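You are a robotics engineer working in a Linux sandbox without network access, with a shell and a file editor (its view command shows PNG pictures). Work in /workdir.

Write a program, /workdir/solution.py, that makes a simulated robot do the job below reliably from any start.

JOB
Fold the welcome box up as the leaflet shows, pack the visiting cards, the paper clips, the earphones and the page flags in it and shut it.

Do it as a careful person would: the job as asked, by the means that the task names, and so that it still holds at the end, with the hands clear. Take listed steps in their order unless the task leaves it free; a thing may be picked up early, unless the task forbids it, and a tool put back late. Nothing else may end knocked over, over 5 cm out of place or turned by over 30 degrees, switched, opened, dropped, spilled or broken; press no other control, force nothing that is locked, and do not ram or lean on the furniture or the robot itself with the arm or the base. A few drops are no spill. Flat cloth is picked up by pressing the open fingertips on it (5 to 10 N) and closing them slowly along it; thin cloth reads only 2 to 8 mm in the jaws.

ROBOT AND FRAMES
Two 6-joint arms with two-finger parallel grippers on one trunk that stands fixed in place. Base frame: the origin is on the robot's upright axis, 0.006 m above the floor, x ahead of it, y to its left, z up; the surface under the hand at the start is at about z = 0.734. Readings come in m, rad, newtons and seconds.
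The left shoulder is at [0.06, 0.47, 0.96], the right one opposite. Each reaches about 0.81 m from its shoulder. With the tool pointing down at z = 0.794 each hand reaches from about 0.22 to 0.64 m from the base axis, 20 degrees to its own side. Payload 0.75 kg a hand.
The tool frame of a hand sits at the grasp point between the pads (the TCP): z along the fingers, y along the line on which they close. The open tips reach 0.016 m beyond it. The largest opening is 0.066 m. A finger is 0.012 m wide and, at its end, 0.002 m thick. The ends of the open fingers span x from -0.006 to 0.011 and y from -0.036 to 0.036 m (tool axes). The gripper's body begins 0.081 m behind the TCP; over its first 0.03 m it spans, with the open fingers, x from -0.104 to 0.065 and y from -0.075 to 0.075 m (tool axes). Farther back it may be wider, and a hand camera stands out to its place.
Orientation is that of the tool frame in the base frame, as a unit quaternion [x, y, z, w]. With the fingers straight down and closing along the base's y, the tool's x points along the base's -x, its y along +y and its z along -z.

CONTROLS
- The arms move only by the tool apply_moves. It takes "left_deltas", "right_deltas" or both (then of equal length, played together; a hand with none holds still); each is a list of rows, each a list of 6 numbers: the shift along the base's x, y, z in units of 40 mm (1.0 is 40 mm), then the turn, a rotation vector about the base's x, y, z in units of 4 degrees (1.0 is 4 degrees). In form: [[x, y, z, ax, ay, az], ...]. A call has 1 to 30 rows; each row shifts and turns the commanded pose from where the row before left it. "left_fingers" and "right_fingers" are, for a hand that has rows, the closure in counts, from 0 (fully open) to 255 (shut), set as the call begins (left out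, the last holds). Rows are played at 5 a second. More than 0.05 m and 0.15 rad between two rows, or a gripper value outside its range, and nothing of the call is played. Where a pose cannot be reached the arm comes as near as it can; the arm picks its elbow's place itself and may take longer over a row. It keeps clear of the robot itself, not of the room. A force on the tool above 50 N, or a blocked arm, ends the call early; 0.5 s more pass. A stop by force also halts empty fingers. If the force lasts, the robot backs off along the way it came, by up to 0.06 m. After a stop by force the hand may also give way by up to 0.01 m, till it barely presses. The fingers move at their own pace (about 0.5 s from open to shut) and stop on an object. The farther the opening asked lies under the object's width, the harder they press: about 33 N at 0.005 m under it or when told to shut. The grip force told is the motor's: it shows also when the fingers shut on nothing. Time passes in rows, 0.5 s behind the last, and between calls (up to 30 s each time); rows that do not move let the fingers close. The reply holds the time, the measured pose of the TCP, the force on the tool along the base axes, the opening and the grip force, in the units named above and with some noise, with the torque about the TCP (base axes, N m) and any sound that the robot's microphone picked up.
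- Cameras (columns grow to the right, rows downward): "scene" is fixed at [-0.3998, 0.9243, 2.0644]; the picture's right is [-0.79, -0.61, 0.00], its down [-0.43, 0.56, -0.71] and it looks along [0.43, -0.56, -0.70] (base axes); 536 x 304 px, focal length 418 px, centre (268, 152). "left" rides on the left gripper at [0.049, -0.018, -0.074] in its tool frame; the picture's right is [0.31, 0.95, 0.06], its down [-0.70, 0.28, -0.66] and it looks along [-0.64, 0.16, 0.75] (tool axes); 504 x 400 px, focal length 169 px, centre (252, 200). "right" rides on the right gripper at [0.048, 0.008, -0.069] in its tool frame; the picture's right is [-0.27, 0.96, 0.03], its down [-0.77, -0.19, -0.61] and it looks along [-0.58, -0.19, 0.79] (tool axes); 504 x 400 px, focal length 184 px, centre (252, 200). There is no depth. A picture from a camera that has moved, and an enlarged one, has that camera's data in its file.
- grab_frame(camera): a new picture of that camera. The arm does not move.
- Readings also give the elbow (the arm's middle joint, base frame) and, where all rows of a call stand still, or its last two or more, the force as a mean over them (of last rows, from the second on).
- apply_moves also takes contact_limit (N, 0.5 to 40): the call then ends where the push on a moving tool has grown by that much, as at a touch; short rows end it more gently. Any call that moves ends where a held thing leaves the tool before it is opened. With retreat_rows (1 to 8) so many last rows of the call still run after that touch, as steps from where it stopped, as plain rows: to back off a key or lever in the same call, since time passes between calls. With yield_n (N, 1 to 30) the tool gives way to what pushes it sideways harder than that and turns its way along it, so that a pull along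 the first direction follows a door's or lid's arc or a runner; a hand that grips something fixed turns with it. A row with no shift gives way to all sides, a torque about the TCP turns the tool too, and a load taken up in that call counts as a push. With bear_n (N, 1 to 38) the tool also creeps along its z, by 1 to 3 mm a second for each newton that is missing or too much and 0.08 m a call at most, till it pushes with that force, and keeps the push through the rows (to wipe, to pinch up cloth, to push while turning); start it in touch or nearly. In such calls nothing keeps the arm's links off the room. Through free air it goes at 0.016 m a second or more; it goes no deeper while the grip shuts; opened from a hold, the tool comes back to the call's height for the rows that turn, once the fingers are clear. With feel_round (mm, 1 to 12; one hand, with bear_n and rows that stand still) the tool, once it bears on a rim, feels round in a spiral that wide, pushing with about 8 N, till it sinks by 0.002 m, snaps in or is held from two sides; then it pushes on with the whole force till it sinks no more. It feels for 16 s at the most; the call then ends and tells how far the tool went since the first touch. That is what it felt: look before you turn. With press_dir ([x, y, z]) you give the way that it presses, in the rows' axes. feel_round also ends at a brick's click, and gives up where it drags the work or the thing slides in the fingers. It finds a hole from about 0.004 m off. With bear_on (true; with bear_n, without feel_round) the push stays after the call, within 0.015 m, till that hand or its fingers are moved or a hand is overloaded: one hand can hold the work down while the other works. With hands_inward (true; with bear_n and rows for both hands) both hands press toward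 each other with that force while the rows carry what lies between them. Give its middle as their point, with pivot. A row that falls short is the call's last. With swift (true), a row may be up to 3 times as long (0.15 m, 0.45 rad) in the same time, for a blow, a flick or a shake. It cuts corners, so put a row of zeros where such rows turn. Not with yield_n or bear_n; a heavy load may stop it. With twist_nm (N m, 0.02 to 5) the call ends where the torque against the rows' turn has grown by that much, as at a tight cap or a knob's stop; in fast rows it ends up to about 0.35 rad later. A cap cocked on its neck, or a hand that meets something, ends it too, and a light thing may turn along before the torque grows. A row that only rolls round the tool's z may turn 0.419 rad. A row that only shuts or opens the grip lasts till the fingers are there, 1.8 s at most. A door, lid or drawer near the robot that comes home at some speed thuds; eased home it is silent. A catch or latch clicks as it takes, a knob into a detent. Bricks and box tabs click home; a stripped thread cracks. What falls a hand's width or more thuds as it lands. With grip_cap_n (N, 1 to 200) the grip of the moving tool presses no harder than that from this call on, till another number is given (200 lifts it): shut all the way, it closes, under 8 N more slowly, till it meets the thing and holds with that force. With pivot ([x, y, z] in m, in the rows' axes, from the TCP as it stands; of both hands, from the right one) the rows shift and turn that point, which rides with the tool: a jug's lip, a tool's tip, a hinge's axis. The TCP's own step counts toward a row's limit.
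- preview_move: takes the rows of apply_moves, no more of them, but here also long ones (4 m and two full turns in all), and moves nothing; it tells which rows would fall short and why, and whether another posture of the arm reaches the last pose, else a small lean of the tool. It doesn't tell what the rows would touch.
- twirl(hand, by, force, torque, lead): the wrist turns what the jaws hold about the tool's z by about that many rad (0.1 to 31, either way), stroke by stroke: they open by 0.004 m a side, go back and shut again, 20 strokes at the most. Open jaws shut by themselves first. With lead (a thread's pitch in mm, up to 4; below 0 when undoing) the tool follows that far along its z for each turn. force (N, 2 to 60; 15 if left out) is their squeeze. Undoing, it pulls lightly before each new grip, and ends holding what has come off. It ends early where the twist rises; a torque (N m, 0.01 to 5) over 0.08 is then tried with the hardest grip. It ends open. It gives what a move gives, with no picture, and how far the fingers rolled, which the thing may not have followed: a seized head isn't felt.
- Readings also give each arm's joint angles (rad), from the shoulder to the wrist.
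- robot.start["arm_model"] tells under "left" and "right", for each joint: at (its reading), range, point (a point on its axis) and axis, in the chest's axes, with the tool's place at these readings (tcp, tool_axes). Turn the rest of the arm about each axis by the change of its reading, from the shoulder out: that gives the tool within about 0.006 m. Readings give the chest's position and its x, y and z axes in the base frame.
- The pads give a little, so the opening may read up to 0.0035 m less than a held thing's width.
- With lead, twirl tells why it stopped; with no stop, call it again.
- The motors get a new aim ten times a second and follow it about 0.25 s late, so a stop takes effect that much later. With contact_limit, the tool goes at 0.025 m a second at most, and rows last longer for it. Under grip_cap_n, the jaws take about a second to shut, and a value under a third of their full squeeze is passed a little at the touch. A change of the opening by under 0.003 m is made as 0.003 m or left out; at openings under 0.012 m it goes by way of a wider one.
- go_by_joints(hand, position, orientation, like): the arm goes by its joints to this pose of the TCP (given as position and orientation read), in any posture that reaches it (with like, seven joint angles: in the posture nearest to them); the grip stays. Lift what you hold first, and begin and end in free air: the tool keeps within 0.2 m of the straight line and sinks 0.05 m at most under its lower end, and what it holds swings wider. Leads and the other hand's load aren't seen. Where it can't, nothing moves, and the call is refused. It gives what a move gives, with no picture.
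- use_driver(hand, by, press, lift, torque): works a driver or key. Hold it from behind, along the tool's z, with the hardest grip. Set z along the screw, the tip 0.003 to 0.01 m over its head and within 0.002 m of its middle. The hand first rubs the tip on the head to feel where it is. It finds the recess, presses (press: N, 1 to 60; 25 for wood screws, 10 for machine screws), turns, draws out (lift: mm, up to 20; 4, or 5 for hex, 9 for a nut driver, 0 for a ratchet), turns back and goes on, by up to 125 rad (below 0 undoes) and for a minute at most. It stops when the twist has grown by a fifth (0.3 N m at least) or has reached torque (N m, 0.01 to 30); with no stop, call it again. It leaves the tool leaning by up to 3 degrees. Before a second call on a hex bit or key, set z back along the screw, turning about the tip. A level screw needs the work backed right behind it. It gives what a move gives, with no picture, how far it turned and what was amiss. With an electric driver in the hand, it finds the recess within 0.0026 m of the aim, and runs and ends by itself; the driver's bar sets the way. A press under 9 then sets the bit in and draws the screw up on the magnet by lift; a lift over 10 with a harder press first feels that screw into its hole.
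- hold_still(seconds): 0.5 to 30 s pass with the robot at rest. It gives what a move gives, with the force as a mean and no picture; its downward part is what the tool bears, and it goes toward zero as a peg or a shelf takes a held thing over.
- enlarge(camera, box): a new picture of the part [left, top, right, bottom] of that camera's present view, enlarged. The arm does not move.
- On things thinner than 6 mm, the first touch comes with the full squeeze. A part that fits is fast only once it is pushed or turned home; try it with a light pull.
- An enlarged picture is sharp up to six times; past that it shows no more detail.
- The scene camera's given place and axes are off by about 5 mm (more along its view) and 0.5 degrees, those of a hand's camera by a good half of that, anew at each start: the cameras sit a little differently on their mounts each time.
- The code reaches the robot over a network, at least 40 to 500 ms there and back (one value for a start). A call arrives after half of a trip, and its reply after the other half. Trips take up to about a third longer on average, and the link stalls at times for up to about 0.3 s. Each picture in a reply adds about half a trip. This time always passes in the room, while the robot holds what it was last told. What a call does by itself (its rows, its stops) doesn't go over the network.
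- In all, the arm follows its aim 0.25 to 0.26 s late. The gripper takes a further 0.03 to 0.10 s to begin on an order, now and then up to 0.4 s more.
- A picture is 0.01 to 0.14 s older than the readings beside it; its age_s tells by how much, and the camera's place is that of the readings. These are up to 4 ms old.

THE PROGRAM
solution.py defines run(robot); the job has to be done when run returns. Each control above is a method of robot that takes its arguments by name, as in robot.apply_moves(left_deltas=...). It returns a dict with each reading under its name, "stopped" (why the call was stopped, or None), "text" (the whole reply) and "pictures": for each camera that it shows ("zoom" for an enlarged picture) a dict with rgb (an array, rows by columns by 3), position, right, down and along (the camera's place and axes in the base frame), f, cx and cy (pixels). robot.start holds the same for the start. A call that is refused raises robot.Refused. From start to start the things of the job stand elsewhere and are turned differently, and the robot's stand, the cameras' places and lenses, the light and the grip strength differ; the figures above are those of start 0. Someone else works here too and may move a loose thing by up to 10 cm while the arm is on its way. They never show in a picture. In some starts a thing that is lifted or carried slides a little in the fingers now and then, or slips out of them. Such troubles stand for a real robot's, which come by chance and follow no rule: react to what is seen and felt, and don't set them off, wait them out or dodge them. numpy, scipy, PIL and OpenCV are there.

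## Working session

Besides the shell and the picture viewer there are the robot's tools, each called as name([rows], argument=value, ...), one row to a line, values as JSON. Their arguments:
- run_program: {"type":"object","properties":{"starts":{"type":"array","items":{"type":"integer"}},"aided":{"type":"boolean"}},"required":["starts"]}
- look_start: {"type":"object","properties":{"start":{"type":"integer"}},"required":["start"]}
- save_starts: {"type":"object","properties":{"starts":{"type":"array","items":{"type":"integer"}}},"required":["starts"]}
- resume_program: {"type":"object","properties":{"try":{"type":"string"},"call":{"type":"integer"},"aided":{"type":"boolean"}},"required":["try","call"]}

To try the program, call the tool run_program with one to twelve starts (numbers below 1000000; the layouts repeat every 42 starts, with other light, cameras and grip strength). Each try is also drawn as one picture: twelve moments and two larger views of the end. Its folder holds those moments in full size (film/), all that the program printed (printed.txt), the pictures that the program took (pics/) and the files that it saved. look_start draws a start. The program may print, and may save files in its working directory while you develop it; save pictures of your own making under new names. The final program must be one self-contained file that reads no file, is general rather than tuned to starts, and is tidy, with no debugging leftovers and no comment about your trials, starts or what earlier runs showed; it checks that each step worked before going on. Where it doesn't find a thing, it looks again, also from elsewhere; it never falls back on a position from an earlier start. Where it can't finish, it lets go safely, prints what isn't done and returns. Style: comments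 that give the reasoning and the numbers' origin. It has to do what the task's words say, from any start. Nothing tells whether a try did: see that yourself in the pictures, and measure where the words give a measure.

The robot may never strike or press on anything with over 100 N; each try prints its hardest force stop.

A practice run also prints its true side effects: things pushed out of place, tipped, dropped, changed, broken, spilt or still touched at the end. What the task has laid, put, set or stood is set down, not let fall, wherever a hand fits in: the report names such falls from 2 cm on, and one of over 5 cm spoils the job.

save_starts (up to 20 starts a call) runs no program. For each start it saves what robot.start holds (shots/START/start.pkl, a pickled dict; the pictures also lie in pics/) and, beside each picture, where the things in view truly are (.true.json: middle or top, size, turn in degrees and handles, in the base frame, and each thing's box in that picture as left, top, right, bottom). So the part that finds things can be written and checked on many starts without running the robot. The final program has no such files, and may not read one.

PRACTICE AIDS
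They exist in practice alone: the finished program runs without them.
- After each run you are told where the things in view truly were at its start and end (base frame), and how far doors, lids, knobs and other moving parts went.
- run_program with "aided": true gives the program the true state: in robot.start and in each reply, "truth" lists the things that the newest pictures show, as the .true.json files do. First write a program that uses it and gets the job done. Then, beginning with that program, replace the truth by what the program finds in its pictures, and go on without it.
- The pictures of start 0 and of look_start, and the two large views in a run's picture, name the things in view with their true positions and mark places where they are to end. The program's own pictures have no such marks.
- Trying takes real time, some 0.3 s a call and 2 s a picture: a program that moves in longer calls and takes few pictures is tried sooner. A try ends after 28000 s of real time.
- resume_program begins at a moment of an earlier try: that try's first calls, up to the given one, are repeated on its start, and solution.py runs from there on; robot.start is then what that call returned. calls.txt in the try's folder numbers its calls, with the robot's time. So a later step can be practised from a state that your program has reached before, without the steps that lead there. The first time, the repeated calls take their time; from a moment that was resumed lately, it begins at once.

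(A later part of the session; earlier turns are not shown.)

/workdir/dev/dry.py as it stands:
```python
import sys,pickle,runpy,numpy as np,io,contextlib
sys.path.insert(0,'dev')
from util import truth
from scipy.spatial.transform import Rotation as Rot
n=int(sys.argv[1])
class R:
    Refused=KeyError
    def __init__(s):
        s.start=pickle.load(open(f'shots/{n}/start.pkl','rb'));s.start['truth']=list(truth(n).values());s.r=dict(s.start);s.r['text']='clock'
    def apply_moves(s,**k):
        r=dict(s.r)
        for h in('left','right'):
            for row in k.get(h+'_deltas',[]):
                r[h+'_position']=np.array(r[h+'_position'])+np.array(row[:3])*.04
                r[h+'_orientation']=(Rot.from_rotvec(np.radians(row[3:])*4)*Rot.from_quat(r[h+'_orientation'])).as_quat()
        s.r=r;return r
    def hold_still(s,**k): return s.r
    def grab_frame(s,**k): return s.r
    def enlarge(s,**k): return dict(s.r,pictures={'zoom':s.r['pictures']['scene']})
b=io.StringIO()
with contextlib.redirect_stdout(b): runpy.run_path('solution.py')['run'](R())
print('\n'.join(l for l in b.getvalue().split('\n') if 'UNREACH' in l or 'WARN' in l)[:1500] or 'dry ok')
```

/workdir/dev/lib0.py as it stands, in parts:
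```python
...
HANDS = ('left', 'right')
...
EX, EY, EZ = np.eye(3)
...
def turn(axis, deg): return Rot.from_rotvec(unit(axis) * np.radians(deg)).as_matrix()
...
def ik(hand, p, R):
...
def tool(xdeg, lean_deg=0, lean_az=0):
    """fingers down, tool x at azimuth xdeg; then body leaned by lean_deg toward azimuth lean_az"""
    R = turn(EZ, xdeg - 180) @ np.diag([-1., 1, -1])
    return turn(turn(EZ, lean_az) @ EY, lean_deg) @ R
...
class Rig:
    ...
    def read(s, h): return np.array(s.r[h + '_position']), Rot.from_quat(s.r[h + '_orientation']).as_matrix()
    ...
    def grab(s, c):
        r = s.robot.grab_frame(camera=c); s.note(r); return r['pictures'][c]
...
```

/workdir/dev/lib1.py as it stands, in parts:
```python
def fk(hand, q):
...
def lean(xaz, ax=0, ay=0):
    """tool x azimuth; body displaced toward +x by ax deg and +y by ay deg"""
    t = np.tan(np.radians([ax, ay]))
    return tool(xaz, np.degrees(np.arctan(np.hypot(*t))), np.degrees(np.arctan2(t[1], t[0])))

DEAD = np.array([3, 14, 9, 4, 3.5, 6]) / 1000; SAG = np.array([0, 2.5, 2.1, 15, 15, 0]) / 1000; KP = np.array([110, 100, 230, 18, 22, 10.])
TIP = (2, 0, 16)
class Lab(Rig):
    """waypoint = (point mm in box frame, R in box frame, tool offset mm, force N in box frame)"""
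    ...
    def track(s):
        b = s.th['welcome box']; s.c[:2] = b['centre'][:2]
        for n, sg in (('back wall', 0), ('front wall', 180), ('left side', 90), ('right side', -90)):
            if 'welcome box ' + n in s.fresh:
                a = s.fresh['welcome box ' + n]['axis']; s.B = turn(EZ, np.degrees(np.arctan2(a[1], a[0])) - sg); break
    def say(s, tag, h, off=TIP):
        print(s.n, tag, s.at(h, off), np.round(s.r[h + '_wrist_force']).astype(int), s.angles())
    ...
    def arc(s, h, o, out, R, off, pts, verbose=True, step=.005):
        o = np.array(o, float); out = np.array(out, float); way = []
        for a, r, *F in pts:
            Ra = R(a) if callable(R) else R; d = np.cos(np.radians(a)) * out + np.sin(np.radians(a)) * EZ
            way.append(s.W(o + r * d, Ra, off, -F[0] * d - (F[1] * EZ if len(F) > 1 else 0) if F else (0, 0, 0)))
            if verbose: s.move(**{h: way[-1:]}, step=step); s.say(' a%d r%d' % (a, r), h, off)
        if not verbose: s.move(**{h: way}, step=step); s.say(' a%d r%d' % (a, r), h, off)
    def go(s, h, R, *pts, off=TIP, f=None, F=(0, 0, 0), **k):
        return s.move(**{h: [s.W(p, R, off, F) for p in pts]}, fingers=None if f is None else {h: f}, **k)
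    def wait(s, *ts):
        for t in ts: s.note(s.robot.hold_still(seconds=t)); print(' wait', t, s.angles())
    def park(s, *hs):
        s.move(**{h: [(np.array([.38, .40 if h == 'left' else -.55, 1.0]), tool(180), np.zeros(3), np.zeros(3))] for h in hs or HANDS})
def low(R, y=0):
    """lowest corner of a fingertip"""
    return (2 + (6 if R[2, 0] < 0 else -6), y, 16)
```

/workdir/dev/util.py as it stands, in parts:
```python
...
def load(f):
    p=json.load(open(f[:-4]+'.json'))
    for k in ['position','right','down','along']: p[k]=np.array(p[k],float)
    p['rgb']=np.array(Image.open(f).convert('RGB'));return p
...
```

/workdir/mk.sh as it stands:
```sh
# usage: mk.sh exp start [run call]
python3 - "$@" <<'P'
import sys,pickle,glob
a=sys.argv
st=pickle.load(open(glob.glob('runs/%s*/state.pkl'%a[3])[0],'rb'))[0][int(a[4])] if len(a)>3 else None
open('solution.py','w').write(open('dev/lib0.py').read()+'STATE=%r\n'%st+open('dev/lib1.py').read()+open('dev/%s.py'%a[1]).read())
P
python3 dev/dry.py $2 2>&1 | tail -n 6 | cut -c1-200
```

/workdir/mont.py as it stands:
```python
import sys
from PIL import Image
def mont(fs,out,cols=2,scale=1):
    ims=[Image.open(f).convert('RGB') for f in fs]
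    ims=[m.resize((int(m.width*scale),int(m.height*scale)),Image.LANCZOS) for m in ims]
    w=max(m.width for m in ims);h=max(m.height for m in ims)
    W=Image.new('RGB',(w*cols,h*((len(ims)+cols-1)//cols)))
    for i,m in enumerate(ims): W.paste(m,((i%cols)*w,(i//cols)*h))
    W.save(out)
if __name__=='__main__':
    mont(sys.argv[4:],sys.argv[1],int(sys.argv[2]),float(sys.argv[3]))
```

run_program(starts=[16], aided=true)

```text
start 16: the program ran to its end; ended at 77 s after 32 calls; force stops 0; side effects: welcome is still touched; picture: runs/009_start16/film.png
truly, at the start (base frame, m): welcome box middle [0.366, -0.017, 0.749], turned -2.0 degrees; visiting cards middle [0.567, 0.383, 0.758], turned -18.0 degrees; welcome box inside top [0.366, -0.015, 0.751], turned -2.0 degrees; paper clips middle [0.58, -0.365, 0.757], turned 79.0 degrees; earphones middle [0.421, -0.372, 0.759], turned 132.0 degrees; page flags middle [0.61, 0.256, 0.756], turned 101.0 degrees; welcome box back wall middle [0.371, 0.089, 0.749], turned to -0.0 degrees (shut 90.0, open 0.0); welcome box left back ear middle [0.26, 0.093, 0.749], turned to 0.0 degrees (shut 90.0, open 0.0); welcome box lid middle [0.375, 0.19, 0.749], turned to 0.0 degrees (shut 90.0, open 0.0); welcome box left lid wing middle [0.274, 0.197, 0.749], turned to 0.0 degrees (shut 90.0, open 0.0); welcome box left side middle [0.255, -0.013, 0.749], turned to 0.0 degrees (shut 90.0, open 0.0); welcome box right back ear middle [0.482, 0.084, 0.749], turned to 0.0 degrees (shut 90.0, open 0.0); welcome box right lid wing middle [0.476, 0.189, 0.749], turned to 0.0 degrees (shut 90.0, open 0.0); welcome box lid flap middle [0.379, 0.286, 0.749], turned to 0.0 degrees (shut 90.0, open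 0.0); welcome box inner wall middle [0.36, -0.179, 0.749], turned to 0.0 degrees (shut 90.0, open 0.0); welcome box wall top middle [0.361, -0.151, 0.749], turned to -0.0 degrees (shut 90.0, open 0.0)
truly, at the end (base frame, m): welcome box middle [0.364, -0.021, 0.749], turned -4.0 degrees; visiting cards middle [0.567, 0.383, 0.758], turned -18.0 degrees; welcome box inside top [0.364, -0.02, 0.751], turned -4.0 degrees; paper clips middle [0.58, -0.365, 0.757], turned 79.0 degrees; earphones middle [0.421, -0.372, 0.759], turned 132.0 degrees; page flags middle [0.61, 0.256, 0.756], turned 101.0 degrees; welcome box back wall middle [0.372, 0.084, 0.749], turned to 0.0 degrees (shut 90.0, open 0.0); welcome box right side middle [0.475, -0.03, 0.749], turned to 0.4 degrees (shut 90.0, open 0.0); welcome box left side middle [0.253, -0.013, 0.749], turned to 0.0 degrees (shut 90.0, open 0.0); welcome box left back ear middle [0.262, 0.093, 0.749], turned to 0.0 degrees (shut 90.0, open 0.0); welcome box right back ear middle [0.483, 0.075, 0.749], turned to 0.0 degrees (shut 90.0, open 0.0); welcome box right front ear middle [0.467, -0.137, 0.749], turned to -0.0 degrees (shut 90.0, open 0.0); welcome box lid middle [0.38, 0.185, 0.749], turned to -0.0 degrees (shut 90.0, open 0.0); welcome box front wall middle [0.356, -0.127, 0.749], turned to -0.0 degrees (shut 90.0, open 0.0); welcome box wall top middle [0.354, -0.155, 0.749], turned to -0.0 degrees (shut 90.0, open 0.0); welcome box left lid wing middle [0.28, 0.196, 0.749], turned to 0.0 degrees (shut 90.0, open 0.0)
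truly, parts that move: welcome box back wall turns from 90 (shut) to 0 (open) degrees: -0 at the start, -0 to -0 on the way, 0 at the end; welcome box left back ear turns from 90 (shut) to 0 (open) degrees: 0 at the start, 0 to 0 on the way, 0 at the end; welcome box lid turns from 90 (shut) to 0 (open) degrees: 0 at the start, 0 to 0 on the way, -0 at the end; welcome box left lid wing turns from 90 (shut) to 0 (open) degrees: 0 at the start, 0 to 0 on the way, 0 at the end; welcome box left side turns from 90 (shut) to 0 (open) degrees: 0 at the start, 0 to 0 on the way, 0 at the end; welcome box right back ear turns from 90 (shut) to 0 (open) degrees: 0 at the start, 0 to 0 on the way, 0 at the end; welcome box right lid wing turns from 90 (shut) to 0 (open) degrees: 0 at the start, 0 to 0 on the way, 0 at the end; welcome box lid flap turns from 90 (shut) to 0 (open) degrees: 0 at the start, 0 to 0 on the way, 0 at the end
3 L [ 0.6 50.6  8.2] [ 2 -1  2]  box[-1  0  1] y-2 t0
3 R [143.8 -29.8   8.9] [-5 -4  2] 
7 L [-1.  50.5  9.6] [ 2 -1  3] 
7 R [145.4 -30.7  10.4] [ 8  6 -5] 
9 L [ 0.  49.7  1.7] [-10  10  28]  box[ 1 -1  1] y-2 t0
10 R [146.5 -29.6   2.4] [-4 -4  4] 
11 R [146.6 -30.4  -1.5] [-8 -5  7]  box[ 2 -1  1] y-2 t0
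12  a0 r53 [141.7 -33.   -1.6] [10  4 -4] 
13  a0 r50 [139.4 -33.9  -1.6] [ 9  4 -3] 
14  a0 r48 [136.4 -34.4  -1.6] [14  5 -3]  box[ 2 -2  1] y-3 t0
15  a0 r47 [136.1 -35.    0.8] [13  4 -6] RS3 box[ 1 -2  1] y-3 t0
16  a5 r47 [135.4 -36.    2.7] [14  5 -6] RS5
17  a10 r46 [133.8 -37.7   5.2] [14  6 -6] RS8 box[-1 -3  1] y-3 t0
18  a15 r46 [133.4 -38.8   7. ] [15  6 -7] RS10 box[-1 -3  1] y-4 t0
19  a20 r45 [132.1 -40.4   7.9] [12  5 -6] RS11 box[-2 -4  1] y-4 t0
20  a30 r42 [130.3 -42.1  12.8] [14  6 -7] RS16 box[-3 -4  1] y-4 t0
22  a45 r38 [113.4 -30.1  26.8] [ 6  4 -4]  box[-3 -4  1] y-5 t0
23  a60 r35 [105.1 -31.9  29.9] [ 7  5 -4] 
24  a75 r35 [ 97.  -31.9  33.2] [ 6  5 -4] 
25  a90 r35 [ 87.4 -32.1  33.2] [ 7  4 -4] 
28 up [109.4 -31.4  89.2] [ 0  0 -3] 
 wait 1 
 wait 3 
 wait 10  box[-3 -4  1] y-4 t0
 wait 30
```

```bash
cd /workdir; cat > v.sh <<'E'
d=$(ls -d runs/*/ | tail -1); python3 mont.py pics/m.png ${1:-3} ${2:-0.8} $(ls ${d}pics/*.png | grep -v /000_ | grep -v _scene)
E
sh v.sh
```

```text
(no output)
```

View /workdir/pics/m.png

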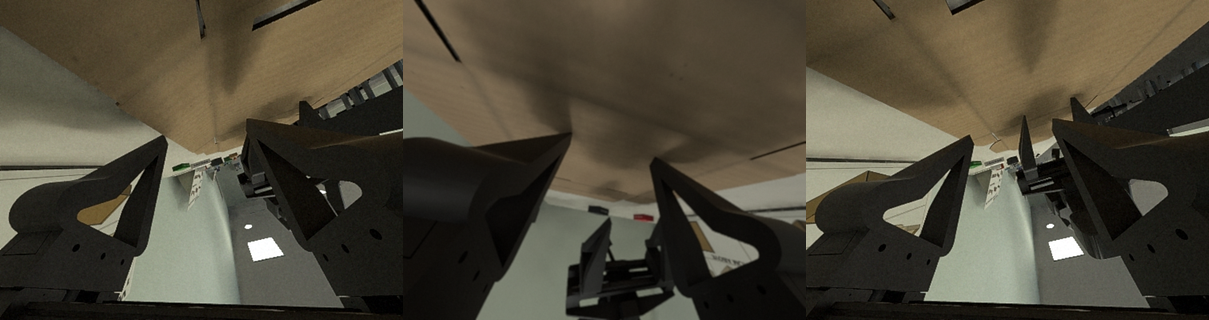

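```bash
cd /workdir; cat > dev/env.py <<'E'
import sys,glob;sys.path.insert(0,'/workdir/dev')
STATE=None
exec(open('/workdir/dev/lib0.py').read()+open('/workdir/dev/lib1.py').read())
E
python3 - <<'E'
exec(open('dev/env.py').read())
log=pickle.load(open('runs/008_start16/log.pkl','rb'))
for h in HANDS:
  for nj in (3,6):
    A=[];b=[];sg=np.zeros(6);q0=None
    for tag,cmd,r in log:
        q=np.delete(r[h+'_joint angles'],2);T,R,tau,ax,pt=fk(h,q)
        if q0 is not None:
            sg=np.clip(sg+(q-q0)/.002,-1,1)
            J=np.cross(ax,T-pt);J[nj:]=0
            if not isinstance(tag,str) and abs(q-q0).max()>.03 and tag[0]<3: A.append((tag[0],sg[tag[0]],np.array(r[h+'_wrist_force']),np.linalg.pinv(J)[:,tag[0]]))
        q0=q
    for j in range(3):
        d=(np.mean([a[2] for a in A if a[0]==j and a[1]<0],0)-np.mean([a[2] for a in A if a[0]==j and a[1]>0],0))/2
        print(h,nj,j,d.round(1),np.mean([a[3] for a in A if a[0]==j],0).round(2))
R=turn(EZ,-2.35)@lean(90,-10,30);p=np.array([.3685,.033,.757])-R@np.array(TIP)/1000
q=ik('left',p,R);dq=ik('left',p+[-.0011,.0016,-.0117],R)-q;T,R,tau,ax,pt=fk('left',q)
J=np.cross(ax,T+R@[0,0,.016]-pt)
for K in (KP,np.array([43,265,227,78,37,10.4]),np.array([150,265,227,78,37,10.4])):
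    C=J.T@np.diag(1/K)@J;print(-np.linalg.solve(C,J.T@dq),-np.linalg.solve(C,J.T@(J@[0,0,-10]/KP)))
E
```

```text
left 3 0 [ 0.8 -1.   0.4] [-0.55 -1.57  0.  ]
left 3 1 [ 3.9 -1.2 -0.9] [ 2.92 -0.99 -1.55]
left 3 2 [-6.1  2.  -3. ] [-4.49  1.53 -0.3 ]
left 6 0 [ 0.8 -1.   0.4] [-0.47 -1.45 -0.01]
left 6 1 [ 3.9 -1.2 -0.9] [ 1.75 -0.61 -1.44]
left 6 2 [-6.1  2.  -3. ] [-2.15  0.73 -0.46]
right 3 0 [ 0.2  0.8 -0. ] [-0.54  1.57  0.  ]
right 3 1 [ 1.2  0.4 -2.5] [ 2.91  0.99 -1.56]
right 3 2 [-5.6 -1.6 -2. ] [-4.48 -1.53 -0.28]
right 6 0 [ 0.2  0.8 -0. ] [-0.47  1.45 -0.01]
right 6 1 [ 1.2  0.4 -2.5] [ 1.75  0.61 -1.44]
right 6 2 [-5.6 -1.6 -2. ] [-2.15 -0.74 -0.45]
[-2.6771  5.3917  6.7739] [-0.  0. 10.]
[-6.4329 10.0115 16.1349] [-4.9406  7.5421 28.5014]
[-6.0184 11.2865 16.5453] [-4.6931  8.3032 28.7463]
```

```bash
cd /workdir; sed -i 's/KP = np.array(\[110, 100, 230, 18, 22, 10.\])/KP = np.array([80, 265, 227, 78, 37, 10.4])/' dev/lib1.py
cat > dev/e1.py <<'E'
def run(robot):
    g = Lab(robot, 16)
    RA = turn(EY, 10) @ turn(EX, 45) @ tool(270); o = low(RA, -33)
    g.grab('scene'); g.track()
    g.arc('right', (86.5, -30, -1), EX, RA, o, [(30, 46, 4), (40, 46, 4), (50, 45, 3), (60, 42, 2), (70, 36), (80, 34), (90, 34)])
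    for a in (90, 110, 125, 140, 160):
        g.arc('right', (86.5, -30, -1), EX, RA, o, [(b, 34) for b in range(60, a, 15)] + [(a, 34)], verbose=False)
        if a == 110: g.wait(10)
        g.arc('right', (86.5, -30, -1), EX, RA, o, [(b, 34) for b in range(a, 89, -15)] + [(40, 52), (30, 62)], verbose=False)
        g.wait(2, 20)
        if a in (90, 140): g.grab('left'); g.grab('right')
E
sh mk.sh e1 16 009 20
```

```text
dry ok
```

resume_program(try="009_start16", call=20, aided=true)

```text
start 16: the program ran to its end; ended at 198 s after 33 calls; force stops 0; side effects: welcome is still touched; picture: runs/010_start16/film.png
truly, at the start (base frame, m): welcome box middle [0.366, -0.017, 0.749], turned -2.0 degrees; visiting cards middle [0.567, 0.383, 0.758], turned -18.0 degrees; welcome box inside top [0.366, -0.015, 0.751], turned -2.0 degrees; paper clips middle [0.58, -0.365, 0.757], turned 79.0 degrees; earphones middle [0.421, -0.372, 0.759], turned 132.0 degrees; page flags middle [0.61, 0.256, 0.756], turned 101.0 degrees; welcome box back wall middle [0.371, 0.089, 0.749], turned to -0.0 degrees (shut 90.0, open 0.0); welcome box left back ear middle [0.26, 0.093, 0.749], turned to 0.0 degrees (shut 90.0, open 0.0); welcome box lid middle [0.375, 0.19, 0.749], turned to 0.0 degrees (shut 90.0, open 0.0); welcome box left lid wing middle [0.274, 0.197, 0.749], turned to 0.0 degrees (shut 90.0, open 0.0); welcome box left side middle [0.255, -0.013, 0.749], turned to 0.0 degrees (shut 90.0, open 0.0); welcome box right back ear middle [0.482, 0.084, 0.749], turned to 0.0 degrees (shut 90.0, open 0.0); welcome box right lid wing middle [0.476, 0.189, 0.749], turned to 0.0 degrees (shut 90.0, open 0.0); welcome box lid flap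 middle [0.379, 0.286, 0.749], turned to 0.0 degrees (shut 90.0, open 0.0); welcome box inner wall middle [0.36, -0.179, 0.749], turned to 0.0 degrees (shut 90.0, open 0.0); welcome box wall top middle [0.361, -0.151, 0.749], turned to -0.0 degrees (shut 90.0, open 0.0)
truly, at the end (base frame, m): welcome box middle [0.365, -0.022, 0.749], turned -4.0 degrees; visiting cards middle [0.567, 0.383, 0.758], turned -18.0 degrees; welcome box inside top [0.365, -0.02, 0.751], turned -4.0 degrees; paper clips middle [0.58, -0.365, 0.757], turned 79.0 degrees; earphones middle [0.421, -0.372, 0.759], turned 132.0 degrees; page flags middle [0.61, 0.256, 0.756], turned 101.0 degrees; welcome box back wall middle [0.373, 0.084, 0.749], turned to 0.0 degrees (shut 90.0, open 0.0); welcome box right side middle [0.475, -0.03, 0.749], turned to 0.4 degrees (shut 90.0, open 0.0); welcome box right front ear middle [0.467, -0.137, 0.749], turned to -0.0 degrees (shut 90.0, open 0.0); welcome box left side middle [0.254, -0.013, 0.749], turned to 0.0 degrees (shut 90.0, open 0.0); welcome box left back ear middle [0.262, 0.092, 0.749], turned to 0.0 degrees (shut 90.0, open 0.0); welcome box right back ear middle [0.483, 0.075, 0.749], turned to 0.0 degrees (shut 90.0, open 0.0); welcome box front wall middle [0.356, -0.128, 0.749], turned to -0.0 degrees (shut 90.0, open 0.0); welcome box wall top middle [0.354, -0.155, 0.749], turned to -0.0 degrees (shut 90.0, open 0.0); welcome box lid middle [0.381, 0.185, 0.749], turned to -0.0 degrees (shut 90.0, open 0.0); welcome box inner wall middle [0.352, -0.183, 0.749], turned to 0.0 degrees (shut 90.0, open 0.0)
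truly, parts that move: welcome box back wall turns from 90 (shut) to 0 (open) degrees: -0 at the start, -0 to -0 on the way, 0 at the end; welcome box left back ear turns from 90 (shut) to 0 (open) degrees: 0 at the start, 0 to 0 on the way, 0 at the end; welcome box lid turns from 90 (shut) to 0 (open) degrees: 0 at the start, 0 to 0 on the way, -0 at the end; welcome box left lid wing turns from 90 (shut) to 0 (open) degrees: 0 at the start, 0 to 0 on the way, 0 at the end; welcome box left side turns from 90 (shut) to 0 (open) degrees: 0 at the start, 0 to 0 on the way, 0 at the end; welcome box right back ear turns from 90 (shut) to 0 (open) degrees: 0 at the start, 0 to 0 on the way, 0 at the end; welcome box right lid wing turns from 90 (shut) to 0 (open) degrees: 0 at the start, 0 to 0 on the way, 0 at the end; welcome box lid flap turns from 90 (shut) to 0 (open) degrees: 0 at the start, 0 to 0 on the way, 0 at the end
22  a30 r46 [113.5 -27.1  16.8] [ 7  4 -5]  box[0 0 1] y-5 t0
23  a40 r46 [108.8 -27.6  22.2] [ 7  3 -3] 
24  a50 r45 [108.1 -29.7  28.5] [ 7  5 -4] 
25  a60 r42 [104.2 -31.6  31.6] [ 6  5 -5] 
26  a70 r36 [100.7 -31.8  32.1] [ 7  5 -5] 
27  a80 r34 [ 94.4 -31.9  33. ] [ 7  4 -4] 
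28  a90 r34 [ 87.9 -32.1  33.2] [ 7  5 -4] 
29  a90 r34 [ 87.6 -31.5  32.6] [ 6  5 -4] 
30  a30 r62 [138.8 -29.7  28.7] [-6 -4  2] 
 wait 2 
 wait 20 
35  a110 r34 [ 75.5 -31.6  30.3] [ 6  4 -4] 
 wait 10  box[0 0 1] y-4 t0
37  a30 r62 [139.1 -31.   28.2] [-5 -3  2]  box[ 0 -1  1] y-4 t0
 wait 2 
 wait 20 
40  a125 r34 [ 67.9 -32.4  27. ] [ 6  4 -3] 
41  a30 r62 [137.8 -30.6  28.5] [-7 -3  3] 
 wait 2 
 wait 20 
44  a140 r34 [ 60.8 -32.3  19.6] [1 0 3] 
45  a30 r62 [137.5 -30.5  28.6] [-8 -5  2] 
 wait 2 
 wait 20 
50  a160 r34 [ 53.6 -32.7   7.8] [0 0 3]  box[ 1 -1  1] y-4 t0
51  a30 r62 [137.3 -31.2  28.2] [-7 -4  2] 
 wait 2 
 wait 20
```

```bash
cd /workdir; cat > dev/e1.py <<'E'
def run(robot):
    g = Lab(robot, 16); g.park(); g.grab('scene')
    HL = lean(90, 0, 30)
    g.go('left', HL, (0, 30, 100), (0, 30, 10), off=low(HL))
    g.go('left', HL, (0, 30, 2), off=low(HL), step=.003); g.go('left', HL, (0, 30, 2), off=low(HL), F=(0, 0, -20)); g.say('L', 'left', low(HL))
    for k, (ramp, Fx, Fz) in enumerate([(10, 4, 4), (10, 8, 8), (5, 4, 8), (18, 4, 8), (18, 8, 8)]):
        print('variant', ramp, Fx, Fz)
        RA = turn(EY, ramp) @ turn(EX, 52) @ tool(270); o = low(RA, -33); g.track()
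        g.go('right', RA, (145, -40, 60), (145, -40, 10), off=o)
        g.go('right', RA, (140, -40, -1), off=o, step=.003)
        g.arc('right', (86.5, -40, -1), EX, RA, o, [(0, 52, 0, Fz), (0, 48, Fx + Fz * .7, Fz)], verbose=False)
        g.arc('right', (86.5, -40, -1), EX, RA, o, [(0, 48, Fx), (10, 48, Fx), (20, 48, Fx)], verbose=False)
        g.wait(1, 3, 10)
        g.arc('right', (86.5, -40, -1), EX, RA, o, [(20, 60)], verbose=False)
    g.go('right', RA, (145, -40, 80), off=o)
    for tilt in (30, 45, 60):
        print('front', tilt)
        RA = turn(EX, tilt) @ tool(180); o = (2, -35, 16); g.track()
        g.go('right', RA, (0, -200, 60), (0, -200, 10), off=o)
        g.go('right', RA, (0, -192, -1), off=o, step=.003)
        for y in (-188, -184, -180, -176, -172):
            g.go('right', RA, (0, y, -1), off=o, F=(0, 2, -3), step=.003); g.say('y%d' % y, 'right', o)
        g.go('right', RA, (0, -172, 15), off=o, step=.003); g.say('up', 'right', o)
        g.go('right', RA, (0, -200, 15), off=o); g.say('out', 'right', o)
E
sh mk.sh e1 16
```

```text
dry ok
```

run_program(starts=[16], aided=true)

```text
start 16: the program crashed; ended at 158 s after 62 calls; force stops 1, the hardest at 50 N; side effects: welcome is still touched; picture: runs/011_start16/film.png
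truly, at the start (base frame, m): welcome box middle [0.366, -0.017, 0.749], turned -2.0 degrees; visiting cards middle [0.567, 0.383, 0.758], turned -18.0 degrees; welcome box inside top [0.366, -0.015, 0.751], turned -2.0 degrees; paper clips middle [0.58, -0.365, 0.757], turned 79.0 degrees; earphones middle [0.421, -0.372, 0.759], turned 132.0 degrees; page flags middle [0.61, 0.256, 0.756], turned 101.0 degrees; welcome box back wall middle [0.371, 0.089, 0.749], turned to -0.0 degrees (shut 90.0, open 0.0); welcome box left back ear middle [0.26, 0.093, 0.749], turned to 0.0 degrees (shut 90.0, open 0.0); welcome box lid middle [0.375, 0.19, 0.749], turned to 0.0 degrees (shut 90.0, open 0.0); welcome box left lid wing middle [0.274, 0.197, 0.749], turned to 0.0 degrees (shut 90.0, open 0.0); welcome box left side middle [0.255, -0.013, 0.749], turned to 0.0 degrees (shut 90.0, open 0.0); welcome box right back ear middle [0.482, 0.084, 0.749], turned to 0.0 degrees (shut 90.0, open 0.0); welcome box right lid wing middle [0.476, 0.189, 0.749], turned to 0.0 degrees (shut 90.0, open 0.0); welcome box lid flap middle [0.379, 0.286, 0.749], turned to 0.0 degrees (shut 90.0, open 0.0); welcome box inner wall middle [0.36, -0.179, 0.749], turned to 0.0 degrees (shut 90.0, open 0.0); welcome box wall top middle [0.361, -0.151, 0.749], turned to -0.0 degrees (shut 90.0, open 0.0)
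truly, at the end (base frame, m): welcome box middle [0.36, -0.022, 0.749], turned -4.0 degrees; visiting cards middle [0.567, 0.383, 0.758], turned -18.0 degrees; welcome box inside top [0.36, -0.02, 0.751], turned -4.0 degrees; paper clips middle [0.58, -0.365, 0.757], turned 79.0 degrees; earphones middle [0.421, -0.372, 0.759], turned 132.0 degrees; page flags middle [0.61, 0.256, 0.756], turned 101.0 degrees; welcome box inner wall middle [0.347, -0.183, 0.749], turned to 0.0 degrees (shut 90.0, open 0.0); welcome box wall top middle [0.35, -0.156, 0.749], turned to -0.1 degrees (shut 90.0, open 0.0); welcome box back wall middle [0.368, 0.084, 0.749], turned to 0.0 degrees (shut 90.0, open 0.0); welcome box front wall middle [0.352, -0.128, 0.749], turned to 0.0 degrees (shut 90.0, open 0.0); welcome box left side middle [0.249, -0.014, 0.749], turned to 0.0 degrees (shut 90.0, open 0.0); welcome box right side middle [0.47, -0.031, 0.755], turned to 13.6 degrees (shut 90.0, open 0.0); welcome box right front ear middle [0.462, -0.138, 0.755], turned to -0.0 degrees (shut 90.0, open 0.0); welcome box left back ear middle [0.257, 0.092, 0.749], turned to 0.0 degrees (shut 90.0, open 0.0); welcome box right back ear middle [0.478, 0.075, 0.755], turned to 0.0 degrees (shut 90.0, open 0.0); welcome box left front ear middle [0.241, -0.121, 0.749], turned to 0.0 degrees (shut 90.0, open 0.0)
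truly, parts that move: welcome box back wall turns from 90 (shut) to 0 (open) degrees: -0 at the start, -0 to -0 on the way, 0 at the end; welcome box left back ear turns from 90 (shut) to 0 (open) degrees: 0 at the start, 0 to 0 on the way, 0 at the end; welcome box lid turns from 90 (shut) to 0 (open) degrees: 0 at the start, 0 to 0 on the way, -0 at the end; welcome box left lid wing turns from 90 (shut) to 0 (open) degrees: 0 at the start, 0 to 0 on the way, 0 at the end; welcome box left side turns from 90 (shut) to 0 (open) degrees: 0 at the start, 0 to 0 on the way, 0 at the end; welcome box right back ear turns from 90 (shut) to 0 (open) degrees: 0 at the start, 0 to 0 on the way, 0 at the end; welcome box right lid wing turns from 90 (shut) to 0 (open) degrees: 0 at the start, 0 to 0 on the way, 0 at the end; welcome box lid flap turns from 90 (shut) to 0 (open) degrees: 0 at the start, 0 to 0 on the way, 0 at the end
 -43.3  12.3] [12  4 -7] RS22
 wait 1 RS22
 wait 3 RS22
 wait 10 RS23 box[ 0 -1  1] y-4 t0
29  a20 r60 [140.1 -39.5  17.8] [-5 -3  3] RS9
variant 18 4 8
32  a0 r48 [132.8 -43.   -0.8] [13  0  1] RS9 box[0 0 1] y-4 t0
33  a20 r48 [129.5 -42.9  10.4] [12  5 -8] RS24
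 wait 1 RS24
 wait 3 RS24
 wait 10 RS24 box[-1  0  1] y-4 t0
37  a20 r60 [141.4 -40.2  17.5] [-5 -2  2] RS10
variant 18 8 8
40  a0 r48 [132.6 -42.4  -0.8] [19  3  0] RS10 box[0 0 1] y-4 t0
41  a20 r48 [127.6 -42.7  14. ] [15  2 -5] RS28
 wait 1 RS29
 wait 3 RS29
 wait 10 RS29
45  a20 r60 [140.9 -38.8  17.9] [-6 -3  2] RS14
front 30
49 y-188 [   1.1 -191.5   -3. ] [-5 -9  9] RS14
50 y-184 [   1.2 -191.4   -3. ] [-10 -15  17] RS14
51 y-180 [   1.7 -191.5   -3.1] [-13 -21  20] RS14
52 y-176 [   1.6 -191.6   -3.2] [-17 -24  26] RS14
53 y-172 [   1.7 -191.5   -3.2] [-20 -30  29] RS14
54 up [  -0.7 -170.5   14.7] [ 0  0 -5] RS14
55 out [  -1.  -199.4   12.9] [ 5  4 -3] RS14
front 45
58 y-188 [   1.  -190.    -2.9] [-6 -9 11] RS14
59 y-184 [   1.2 -190.1   -3.1] [ -9 -14  15] RS14
60 y-180 [   1.4 -190.    -3.2] [-14 -19  20] RS14
61 y-176 [   1.5 -189.8   -3.2] [-18 -26  26] RS14
   !! ['stops so far: 1, the hardest at 50 N', 'stopped in row 2 (right hand): the force on the tool passed its limit at 50 N (the readings are from after the stop); the commanded pose is now the measured one']
Traceback (most recent call last):
  File "solution.py", line 232, in run
    g.go('right', RA, (0, y, -1), off=o, F=(0, 2, -3), step=.003); g.say('y%d' % y, 'right', o)
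    ~~~~^^^^^^^^^^^^^^^^^^^^^^^^^^^^^^^^^^^^^^^^^^^^^^^^^^^^^^^^^
  File "solution.py", line 203, in go
    return s.move(**{h: [s.W(p, R, off, F) for p in pts]}, fingers=None if f is None else {h: f}, **k)
           ~~~~~~^^^^^^^^^^^^^^^^^^^^^^^^^^^^^^^^^^^^^^^^^^^^^^^^^^^^^^^^^^^^^^^^^^^^^^^^^^^^^^^^^^^^^
  File "solution.py", line 160, in move
    return s.play(rows, fingers, opts)
           ~~~~~~^^^^^^^^^^^^^^^^^^^^^
  File "solution.py", line 168, in play
    if s.r['stopped']: raise Exception(s.r['stopped'])
                       ^^^^^^^^^^^^^^^^^^^^^^^^^^^^^^^
Exception: stopped in row 2 (right hand): the force on the tool passed its limit at 50 N (the readings are from after the stop); the commanded pose is now the measured one
```

```bash
cd /workdir; d=$(ls -d runs/*/ | tail -1); head -c -1900 ${d}printed.txt
```

```text
5 L [-1.3 28.8  1.6] [-1  2 22]  box[ 1 -3  1] y-2 t0
variant 10 4 4
8  a0 r48 [135.2 -42.9  -1. ] [16  4 -4]  box[0 0 1] y-2 t0
9  a20 r48 [132.1 -44.9  12. ] [15  5 -7] RS16 box[-1  0  1] y-3 t0
 wait 1 RS16 box[-2  0  1] y-3 t0
 wait 3 RS15
 wait 10 RS15
13  a20 r60 [141.4 -39.9  18.7] [-7 -3  4] RS2
variant 10 8 8
16  a0 r48 [133.  -43.1  -1.2] [18  1  0] RS2 box[-2  0  1] y-4 t0
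17  a20 r48 [129.8 -44.4  11.9] [15  4 -6] RS18 box[-3 -1  1] y-4 t0
 wait 1 RS18
 wait 3 RS18
 wait 10 RS18 box[-4 -1  1] y-4 t0
21  a20 r60 [141.3 -39.8  18.5] [-7 -3  3] RS6
variant 5 4 8
24  a0 r48 [135.3 -42.9  -1.1] [16  1  0] RS6 box[0 0 1] y-4 t0
25  a20 r48 [132.1 -43.3  12.3] [12  4 -7] RS22
 wait 1 RS22
 wait 3 RS22
 wait 10 RS23 box[ 0 -1  1] y-4 t0
29  a20 r60 [140.1 -39.5  17.8] [-5 -3  3] RS9
variant 18 4 8
32  a0 r48 [132.8 -43.   -0.8] [13  0  1] RS9 box[0 0 1] y-4 t0
33  a20 r48 [129.5 -42.9  10.4] [12  5 -8] RS24
 wait 1 RS24
 wait 3 RS24
 wait 10 RS24 box[-1  0  1] y-4 t0
37  a20 r60 [141.4 -40.2  17.5] [-5 -2  2] RS10
variant 18 8 8
40  a0 r48 [132.6 -42.4  -0.8] [19  3  0] RS10 box[0 0 1] y-4 t0
41  a20 r48 [127.6 -42.7  14. ] [15  2 -5] RS28
 wait 1 RS29
 wait 3 RS29
 wait 10 RS29
45  a20 r60 [140.9 -38.8  17.9] [-6 -3  2] RS14
front 30
4
```

```bash
cd /workdir
cat > dev/e1.py <<'E'
def run(robot):
    g = Lab(robot, 16)
    RA = turn(EY, 10) @ turn(EX, 45) @ tool(270); o = low(RA, -33)
    g.grab('scene'); g.track()
    g.arc('right', (86.5, -40, -1), EX, RA, o, [(2, 56), (2, 47, 2), (15, 46, 2), (30, 44, 2), (45, 42, 1), (60, 40), (70, 36)])
    for a in (70, 90, 110, 125, 140, 160):
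        g.arc('right', (86.5, -40, -1), EX, RA, o, [(b, 34) for b in range(60, a, 15)] + [(a, 34)], verbose=False)
        if a == 110: g.wait(10)
        g.arc('right', (86.5, -40, -1), EX, RA, o, [(a - b, 36) for b in (15, 30, 45)], verbose=False)
        g.wait(2, 20)
        if a in (90, 140): g.grab('left'); g.grab('right')
E
sh mk.sh e1 16 011 45
```

```text
dry ok
```

resume_program(try="011_start16", call=45, aided=true)

```text
start 16: the program ran to its end; ended at 321 s after 37 calls; force stops 0; side effects: welcome is still touched; welcome right side is still touched; picture: runs/012_start16/film.png
truly, at the start (base frame, m): welcome box middle [0.366, -0.017, 0.749], turned -2.0 degrees; visiting cards middle [0.567, 0.383, 0.758], turned -18.0 degrees; welcome box inside top [0.366, -0.015, 0.751], turned -2.0 degrees; paper clips middle [0.58, -0.365, 0.757], turned 79.0 degrees; earphones middle [0.421, -0.372, 0.759], turned 132.0 degrees; page flags middle [0.61, 0.256, 0.756], turned 101.0 degrees; welcome box back wall middle [0.371, 0.089, 0.749], turned to -0.0 degrees (shut 90.0, open 0.0); welcome box left back ear middle [0.26, 0.093, 0.749], turned to 0.0 degrees (shut 90.0, open 0.0); welcome box lid middle [0.375, 0.19, 0.749], turned to 0.0 degrees (shut 90.0, open 0.0); welcome box left lid wing middle [0.274, 0.197, 0.749], turned to 0.0 degrees (shut 90.0, open 0.0); welcome box left side middle [0.255, -0.013, 0.749], turned to 0.0 degrees (shut 90.0, open 0.0); welcome box right back ear middle [0.482, 0.084, 0.749], turned to 0.0 degrees (shut 90.0, open 0.0); welcome box right lid wing middle [0.476, 0.189, 0.749], turned to 0.0 degrees (shut 90.0, open 0.0); welcome box lid flap middle [0.379, 0.286, 0.749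], turned to 0.0 degrees (shut 90.0, open 0.0); welcome box inner wall middle [0.36, -0.179, 0.749], turned to 0.0 degrees (shut 90.0, open 0.0); welcome box wall top middle [0.361, -0.151, 0.749], turned to -0.0 degrees (shut 90.0, open 0.0)
truly, at the end (base frame, m): welcome box middle [0.359, -0.023, 0.749], turned -5.0 degrees; visiting cards middle [0.567, 0.383, 0.758], turned -18.0 degrees; welcome box inside top [0.359, -0.021, 0.751], turned -5.0 degrees; paper clips middle [0.58, -0.365, 0.757], turned 79.0 degrees; earphones middle [0.421, -0.372, 0.759], turned 132.0 degrees; page flags middle [0.61, 0.256, 0.756], turned 101.0 degrees; welcome box right side middle [0.439, -0.029, 0.773], turned to 106.1 degrees (shut 90.0, open 0.0); welcome box right front ear middle [0.431, -0.136, 0.773], turned to -1.3 degrees (shut 90.0, open 0.0); welcome box back wall middle [0.368, 0.083, 0.749], turned to 0.0 degrees (shut 90.0, open 0.0); welcome box front wall middle [0.351, -0.129, 0.749], turned to 0.0 degrees (shut 90.0, open 0.0); welcome box right back ear middle [0.448, 0.076, 0.773], turned to -1.4 degrees (shut 90.0, open 0.0); welcome box wall top middle [0.349, -0.156, 0.749], turned to -0.0 degrees (shut 90.0, open 0.0); welcome box left side middle [0.249, -0.014, 0.749], turned to 0.0 degrees (shut 90.0, open 0.0); welcome box left back ear middle [0.257, 0.092, 0.749], turned to 0.0 degrees (shut 90.0, open 0.0); welcome box inner wall middle [0.347, -0.184, 0.749], turned to -0.0 degrees (shut 90.0, open 0.0); welcome box lid middle [0.376, 0.184, 0.749], turned to -0.0 degrees (shut 90.0, open 0.0)
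truly, parts that move: welcome box back wall turns from 90 (shut) to 0 (open) degrees: -0 at the start, -0 to -0 on the way, 0 at the end; welcome box left back ear turns from 90 (shut) to 0 (open) degrees: 0 at the start, 0 to 0 on the way, 0 at the end; welcome box lid turns from 90 (shut) to 0 (open) degrees: 0 at the start, 0 to 0 on the way, -0 at the end; welcome box left lid wing turns from 90 (shut) to 0 (open) degrees: 0 at the start, 0 to 0 on the way, 0 at the end; welcome box left side turns from 90 (shut) to 0 (open) degrees: 0 at the start, 0 to 0 on the way, 0 at the end; welcome box right back ear turns from 90 (shut) to 0 (open) degrees: 0 at the start, -1.4 to 0 on the way, -1.4 at the end; welcome box right lid wing turns from 90 (shut) to 0 (open) degrees: 0 at the start, 0 to 0 on the way, 0 at the end; welcome box lid flap turns from 90 (shut) to 0 (open) degrees: 0 at the start, 0 to 0 on the way, 0 at the end
47  a2 r56 [143.3 -40.9  -0.1] [ 6  4 -6] RS14 box[0 0 1] y-4 t0
48  a2 r47 [132.2 -38.9   0.1] [ 8  4 -4] RS16
49  a15 r46 [129.1 -39.1   8.5] [10  6 -6] RS26
50  a30 r44 [123.1 -39.5  18.6] [10  8 -7] RS40 box[-1  0  1] y-4 t0
51  a45 r42 [117.  -40.8  25.9] [10  7 -8] RS50
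52  a60 r40 [110.  -42.   31.7] [10  7 -6] RS61
53  a70 r36 [105. -42.  34.] [11  7 -5] RS67
54  a70 r34 [105.9 -42.3  33.6] [10  6 -4] RS66
55  a25 r36 [126.  -42.4  15.8] [-3 -4  3] RS34
 wait 2 RS34
 wait 20 RS34
58  a90 r34 [ 95.9 -42.6  37.1] [ 9  5 -3] RS78
59  a45 r36 [118.3 -42.6  25.3] [-4 -4  2] RS49
 wait 2 RS49
 wait 20 RS49 box[-1  0  1] y-5 t0
64  a110 r34 [ 87.9 -43.   38.1] [10  4 -2] RS90
 wait 10 RS91
66  a65 r36 [104.7 -42.3  30.8] [-5 -3  2] RS67
 wait 2 RS66
 wait 20 RS66 box[-1 -1  1] y-5 t0
69  a125 r34 [ 79.  -42.7  34.1] [ 8  4 -1] RS104
70  a80 r36 [ 96.6 -42.5  33.8] [-4 -4  2] RS77
 wait 2 RS77
 wait 20 RS77
73  a140 r34 [ 73.1 -42.9  27.8] [ 3 -2  7] RS118
74  a95 r36 [ 87.4 -43.5  31.9] [-4 -4  2] RS91
 wait 2 RS91
 wait 20 RS90
79  a160 r34 [ 68.1 -42.3  19.8] [ 2 -2 12] RS135 RF-1 RB-1
80  a115 r36 [ 78.3 -43.7  31.8] [-4 -5  1] RS106 RF-1 RB-1
 wait 2 RS106 RF-1 RB-1
 wait 20 RS106 RF-1 RB-1
```

```bash
cd /workdir; cat > dev/e1.py <<'E'
def run(robot):
    g = Lab(robot, 16)
    RA = turn(EY, 10) @ turn(EX, 45) @ tool(270); o = low(RA, -33)
    g.grab('scene'); g.track()
    g.arc('right', (86.5, -40, -1), EX, RA, o, [(2, 56), (2, 47, 2), (15, 46, 2), (30, 44, 2), (40, 42, 1)], verbose=False)
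    g.arc('right', (86.5, -40, -1), EX, RA, o, [(20, 52), (10, 58)], verbose=False)
    for a in (70, 90, 110, 125, 125, 125, 140, 160, 175):
        g.arc('right', (86.5, -40, -1), EX, RA, o, [(b, 34) for b in range(30, a, 15)] + [(a, 34)], verbose=False)
        if a == 125: g.wait(10)
        g.arc('right', (86.5, -40, -1), EX, RA, o, [(max(a - b, 10), 36 + b / 6) for b in (15, 30, 45, 60, 75, 85)], verbose=False)
        g.wait(20)
    g.wait(30, 30, 30)
E
sh mk.sh e1 16 011 45
```

```text
dry ok
```

resume_program(try="011_start16", call=45, aided=true)

```text
start 16: the program ran to its end; ended at 523 s after 36 calls; force stops 0; side effects: welcome is still touched; welcome right side is still touched; picture: runs/013_start16/film.png
truly, at the start (base frame, m): welcome box middle [0.366, -0.017, 0.749], turned -2.0 degrees; visiting cards middle [0.567, 0.383, 0.758], turned -18.0 degrees; welcome box inside top [0.366, -0.015, 0.751], turned -2.0 degrees; paper clips middle [0.58, -0.365, 0.757], turned 79.0 degrees; earphones middle [0.421, -0.372, 0.759], turned 132.0 degrees; page flags middle [0.61, 0.256, 0.756], turned 101.0 degrees; welcome box back wall middle [0.371, 0.089, 0.749], turned to -0.0 degrees (shut 90.0, open 0.0); welcome box left back ear middle [0.26, 0.093, 0.749], turned to 0.0 degrees (shut 90.0, open 0.0); welcome box lid middle [0.375, 0.19, 0.749], turned to 0.0 degrees (shut 90.0, open 0.0); welcome box left lid wing middle [0.274, 0.197, 0.749], turned to 0.0 degrees (shut 90.0, open 0.0); welcome box left side middle [0.255, -0.013, 0.749], turned to 0.0 degrees (shut 90.0, open 0.0); welcome box right back ear middle [0.482, 0.084, 0.749], turned to 0.0 degrees (shut 90.0, open 0.0); welcome box right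 lid wing middle [0.476, 0.189, 0.749], turned to 0.0 degrees (shut 90.0, open 0.0); welcome box lid flap middle [0.379, 0.286, 0.749], turned to 0.0 degrees (shut 90.0, open 0.0); welcome box inner wall middle [0.36, -0.179, 0.749], turned to 0.0 degrees (shut 90.0, open 0.0); welcome box wall top middle [0.361, -0.151, 0.749], turned to -0.0 degrees (shut 90.0, open 0.0)
truly, at the end (base frame, m): welcome box middle [0.36, -0.023, 0.749], turned -5.0 degrees; visiting cards middle [0.567, 0.383, 0.758], turned -18.0 degrees; welcome box inside top [0.36, -0.021, 0.751], turned -5.0 degrees; paper clips middle [0.58, -0.365, 0.757], turned 79.0 degrees; earphones middle [0.421, -0.372, 0.759], turned 132.0 degrees; page flags middle [0.61, 0.256, 0.756], turned 101.0 degrees; welcome box right side middle [0.446, -0.03, 0.774], turned to 89.2 degrees (shut 90.0, open 0.0); welcome box back wall middle [0.368, 0.083, 0.749], turned to 0.0 degrees (shut 90.0, open 0.0); welcome box right front ear middle [0.438, -0.137, 0.774], turned to -1.3 degrees (shut 90.0, open 0.0); welcome box front wall middle [0.351, -0.129, 0.749], turned to 0.0 degrees (shut 90.0, open 0.0); welcome box left side middle [0.249, -0.014, 0.749], turned to 0.0 degrees (shut 90.0, open 0.0); welcome box right back ear middle [0.455, 0.075, 0.774], turned to -1.3 degrees (shut 90.0, open 0.0); welcome box wall top middle [0.349, -0.157, 0.749], turned to -0.0 degrees (shut 90.0, open 0.0); welcome box left back ear middle [0.257, 0.091, 0.749], turned to 0.0 degrees (shut 90.0, open 0.0); welcome box inner wall middle [0.347, -0.184, 0.749], turned to -0.0 degrees (shut 90.0, open 0.0); welcome box lid middle [0.376, 0.184, 0.749], turned to -0.0 degrees (shut 90.0, open 0.0)
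truly, parts that move: welcome box back wall turns from 90 (shut) to 0 (open) degrees: -0 at the start, -0 to -0 on the way, 0 at the end; welcome box left back ear turns from 90 (shut) to 0 (open) degrees: 0 at the start, 0 to 0 on the way, 0 at the end; welcome box lid turns from 90 (shut) to 0 (open) degrees: 0 at the start, 0 to 0 on the way, -0 at the end; welcome box left lid wing turns from 90 (shut) to 0 (open) degrees: 0 at the start, 0 to 0 on the way, 0 at the end; welcome box left side turns from 90 (shut) to 0 (open) degrees: 0 at the start, 0 to 0 on the way, 0 at the end; welcome box right back ear turns from 90 (shut) to 0 (open) degrees: 0 at the start, -4.5 to 0 on the way, -1.3 at the end; welcome box right lid wing turns from 90 (shut) to 0 (open) degrees: 0 at the start, 0 to 0 on the way, 0 at the end; welcome box lid flap turns from 90 (shut) to 0 (open) degrees: 0 at the start, 0 to 0 on the way, 0 at the end
47  a40 r42 [119.3 -40.   23.7] [11  7 -7] RS46 box[-1  0  1] y-4 t0
48  a10 r58 [142.  -39.1   7.8] [-7 -5  4] RS20
49  a70 r34 [109.4 -41.7  38.2] [10  7 -2] RS63
50  a10 r50 [134.1 -39.3   6.3] [-7 -4  3] RS27
 wait 20 RS27
52  a90 r34 [ 95.3 -41.4  37.4] [ 9  6 -3] RS79
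53  a10 r50 [135.1 -39.4   7.2] [-6 -3  3] RS38
 wait 20 RS38 box[0 0 1] y-4 t0
55  a110 r34 [ 84.2 -43.1  32.7] [12  7 -6] RS96 box[ 0 -1  1] y-4 t0
56  a25 r50 [131.5 -40.4  19.4] [-6 -3  3] RS48 box[-1 -1  1] y-4 t0
 wait 20 RS48 box[ 0 -1  1] y-4 t0
58  a125 r34 [ 78.2 -43.5  31. ] [10  7 -4] RS107
 wait 10 RS108 box[-1 -1  1] y-5 t0
60  a40 r50 [124.1 -39.9  29.1] [-7 -4  2] RS63
 wait 20 RS63
62  a125 r34 [ 77.3 -42.7  31.2] [ 9  6 -3] RS108
 wait 10 RS109
64  a40 r50 [125.2 -40.3  29.2] [-8 -4  2] RS64
 wait 20 RS64
66  a125 r34 [ 77.4 -42.1  30.9] [ 9  4 -3] RS108
 wait 10 RS109
68  a40 r50 [125.  -39.6  28.8] [-6 -4  2] RS64
 wait 20 RS64
70  a140 r34 [ 74.1 -42.3  26.9] [3 0 7] RS117
71  a55 r50 [115.4 -38.7  38.4] [-6 -4  2] RS66
 wait 20 RS66
73  a160 r34 [ 67.8 -40.7  20.5] [ 2 -2 11] RS135 RF-1 RB-1
74  a75 r50 [ 99.3 -39.1  45.5] [-6 -4  2] RS76 RF-1 RB-1
 wait 20 RS76 RF-1 RB-1
76  a175 r34 [ 69.6 -39.8  17.3] [ 1 -4 16] RS137 RF-4 RB-4
77  a90 r50 [ 88.1 -41.1  47. ] [-5 -3  1] RS90 RF-1 RB-1
 wait 20 RS89 RF-1 RB-1
 wait 30 RS89 RF-1 RB-1 box[ 0 -1  1] y-5 t0
 wait 30 RS89 RF-1 RB-1
 wait 30 RS89 RF-1 RB-1
```

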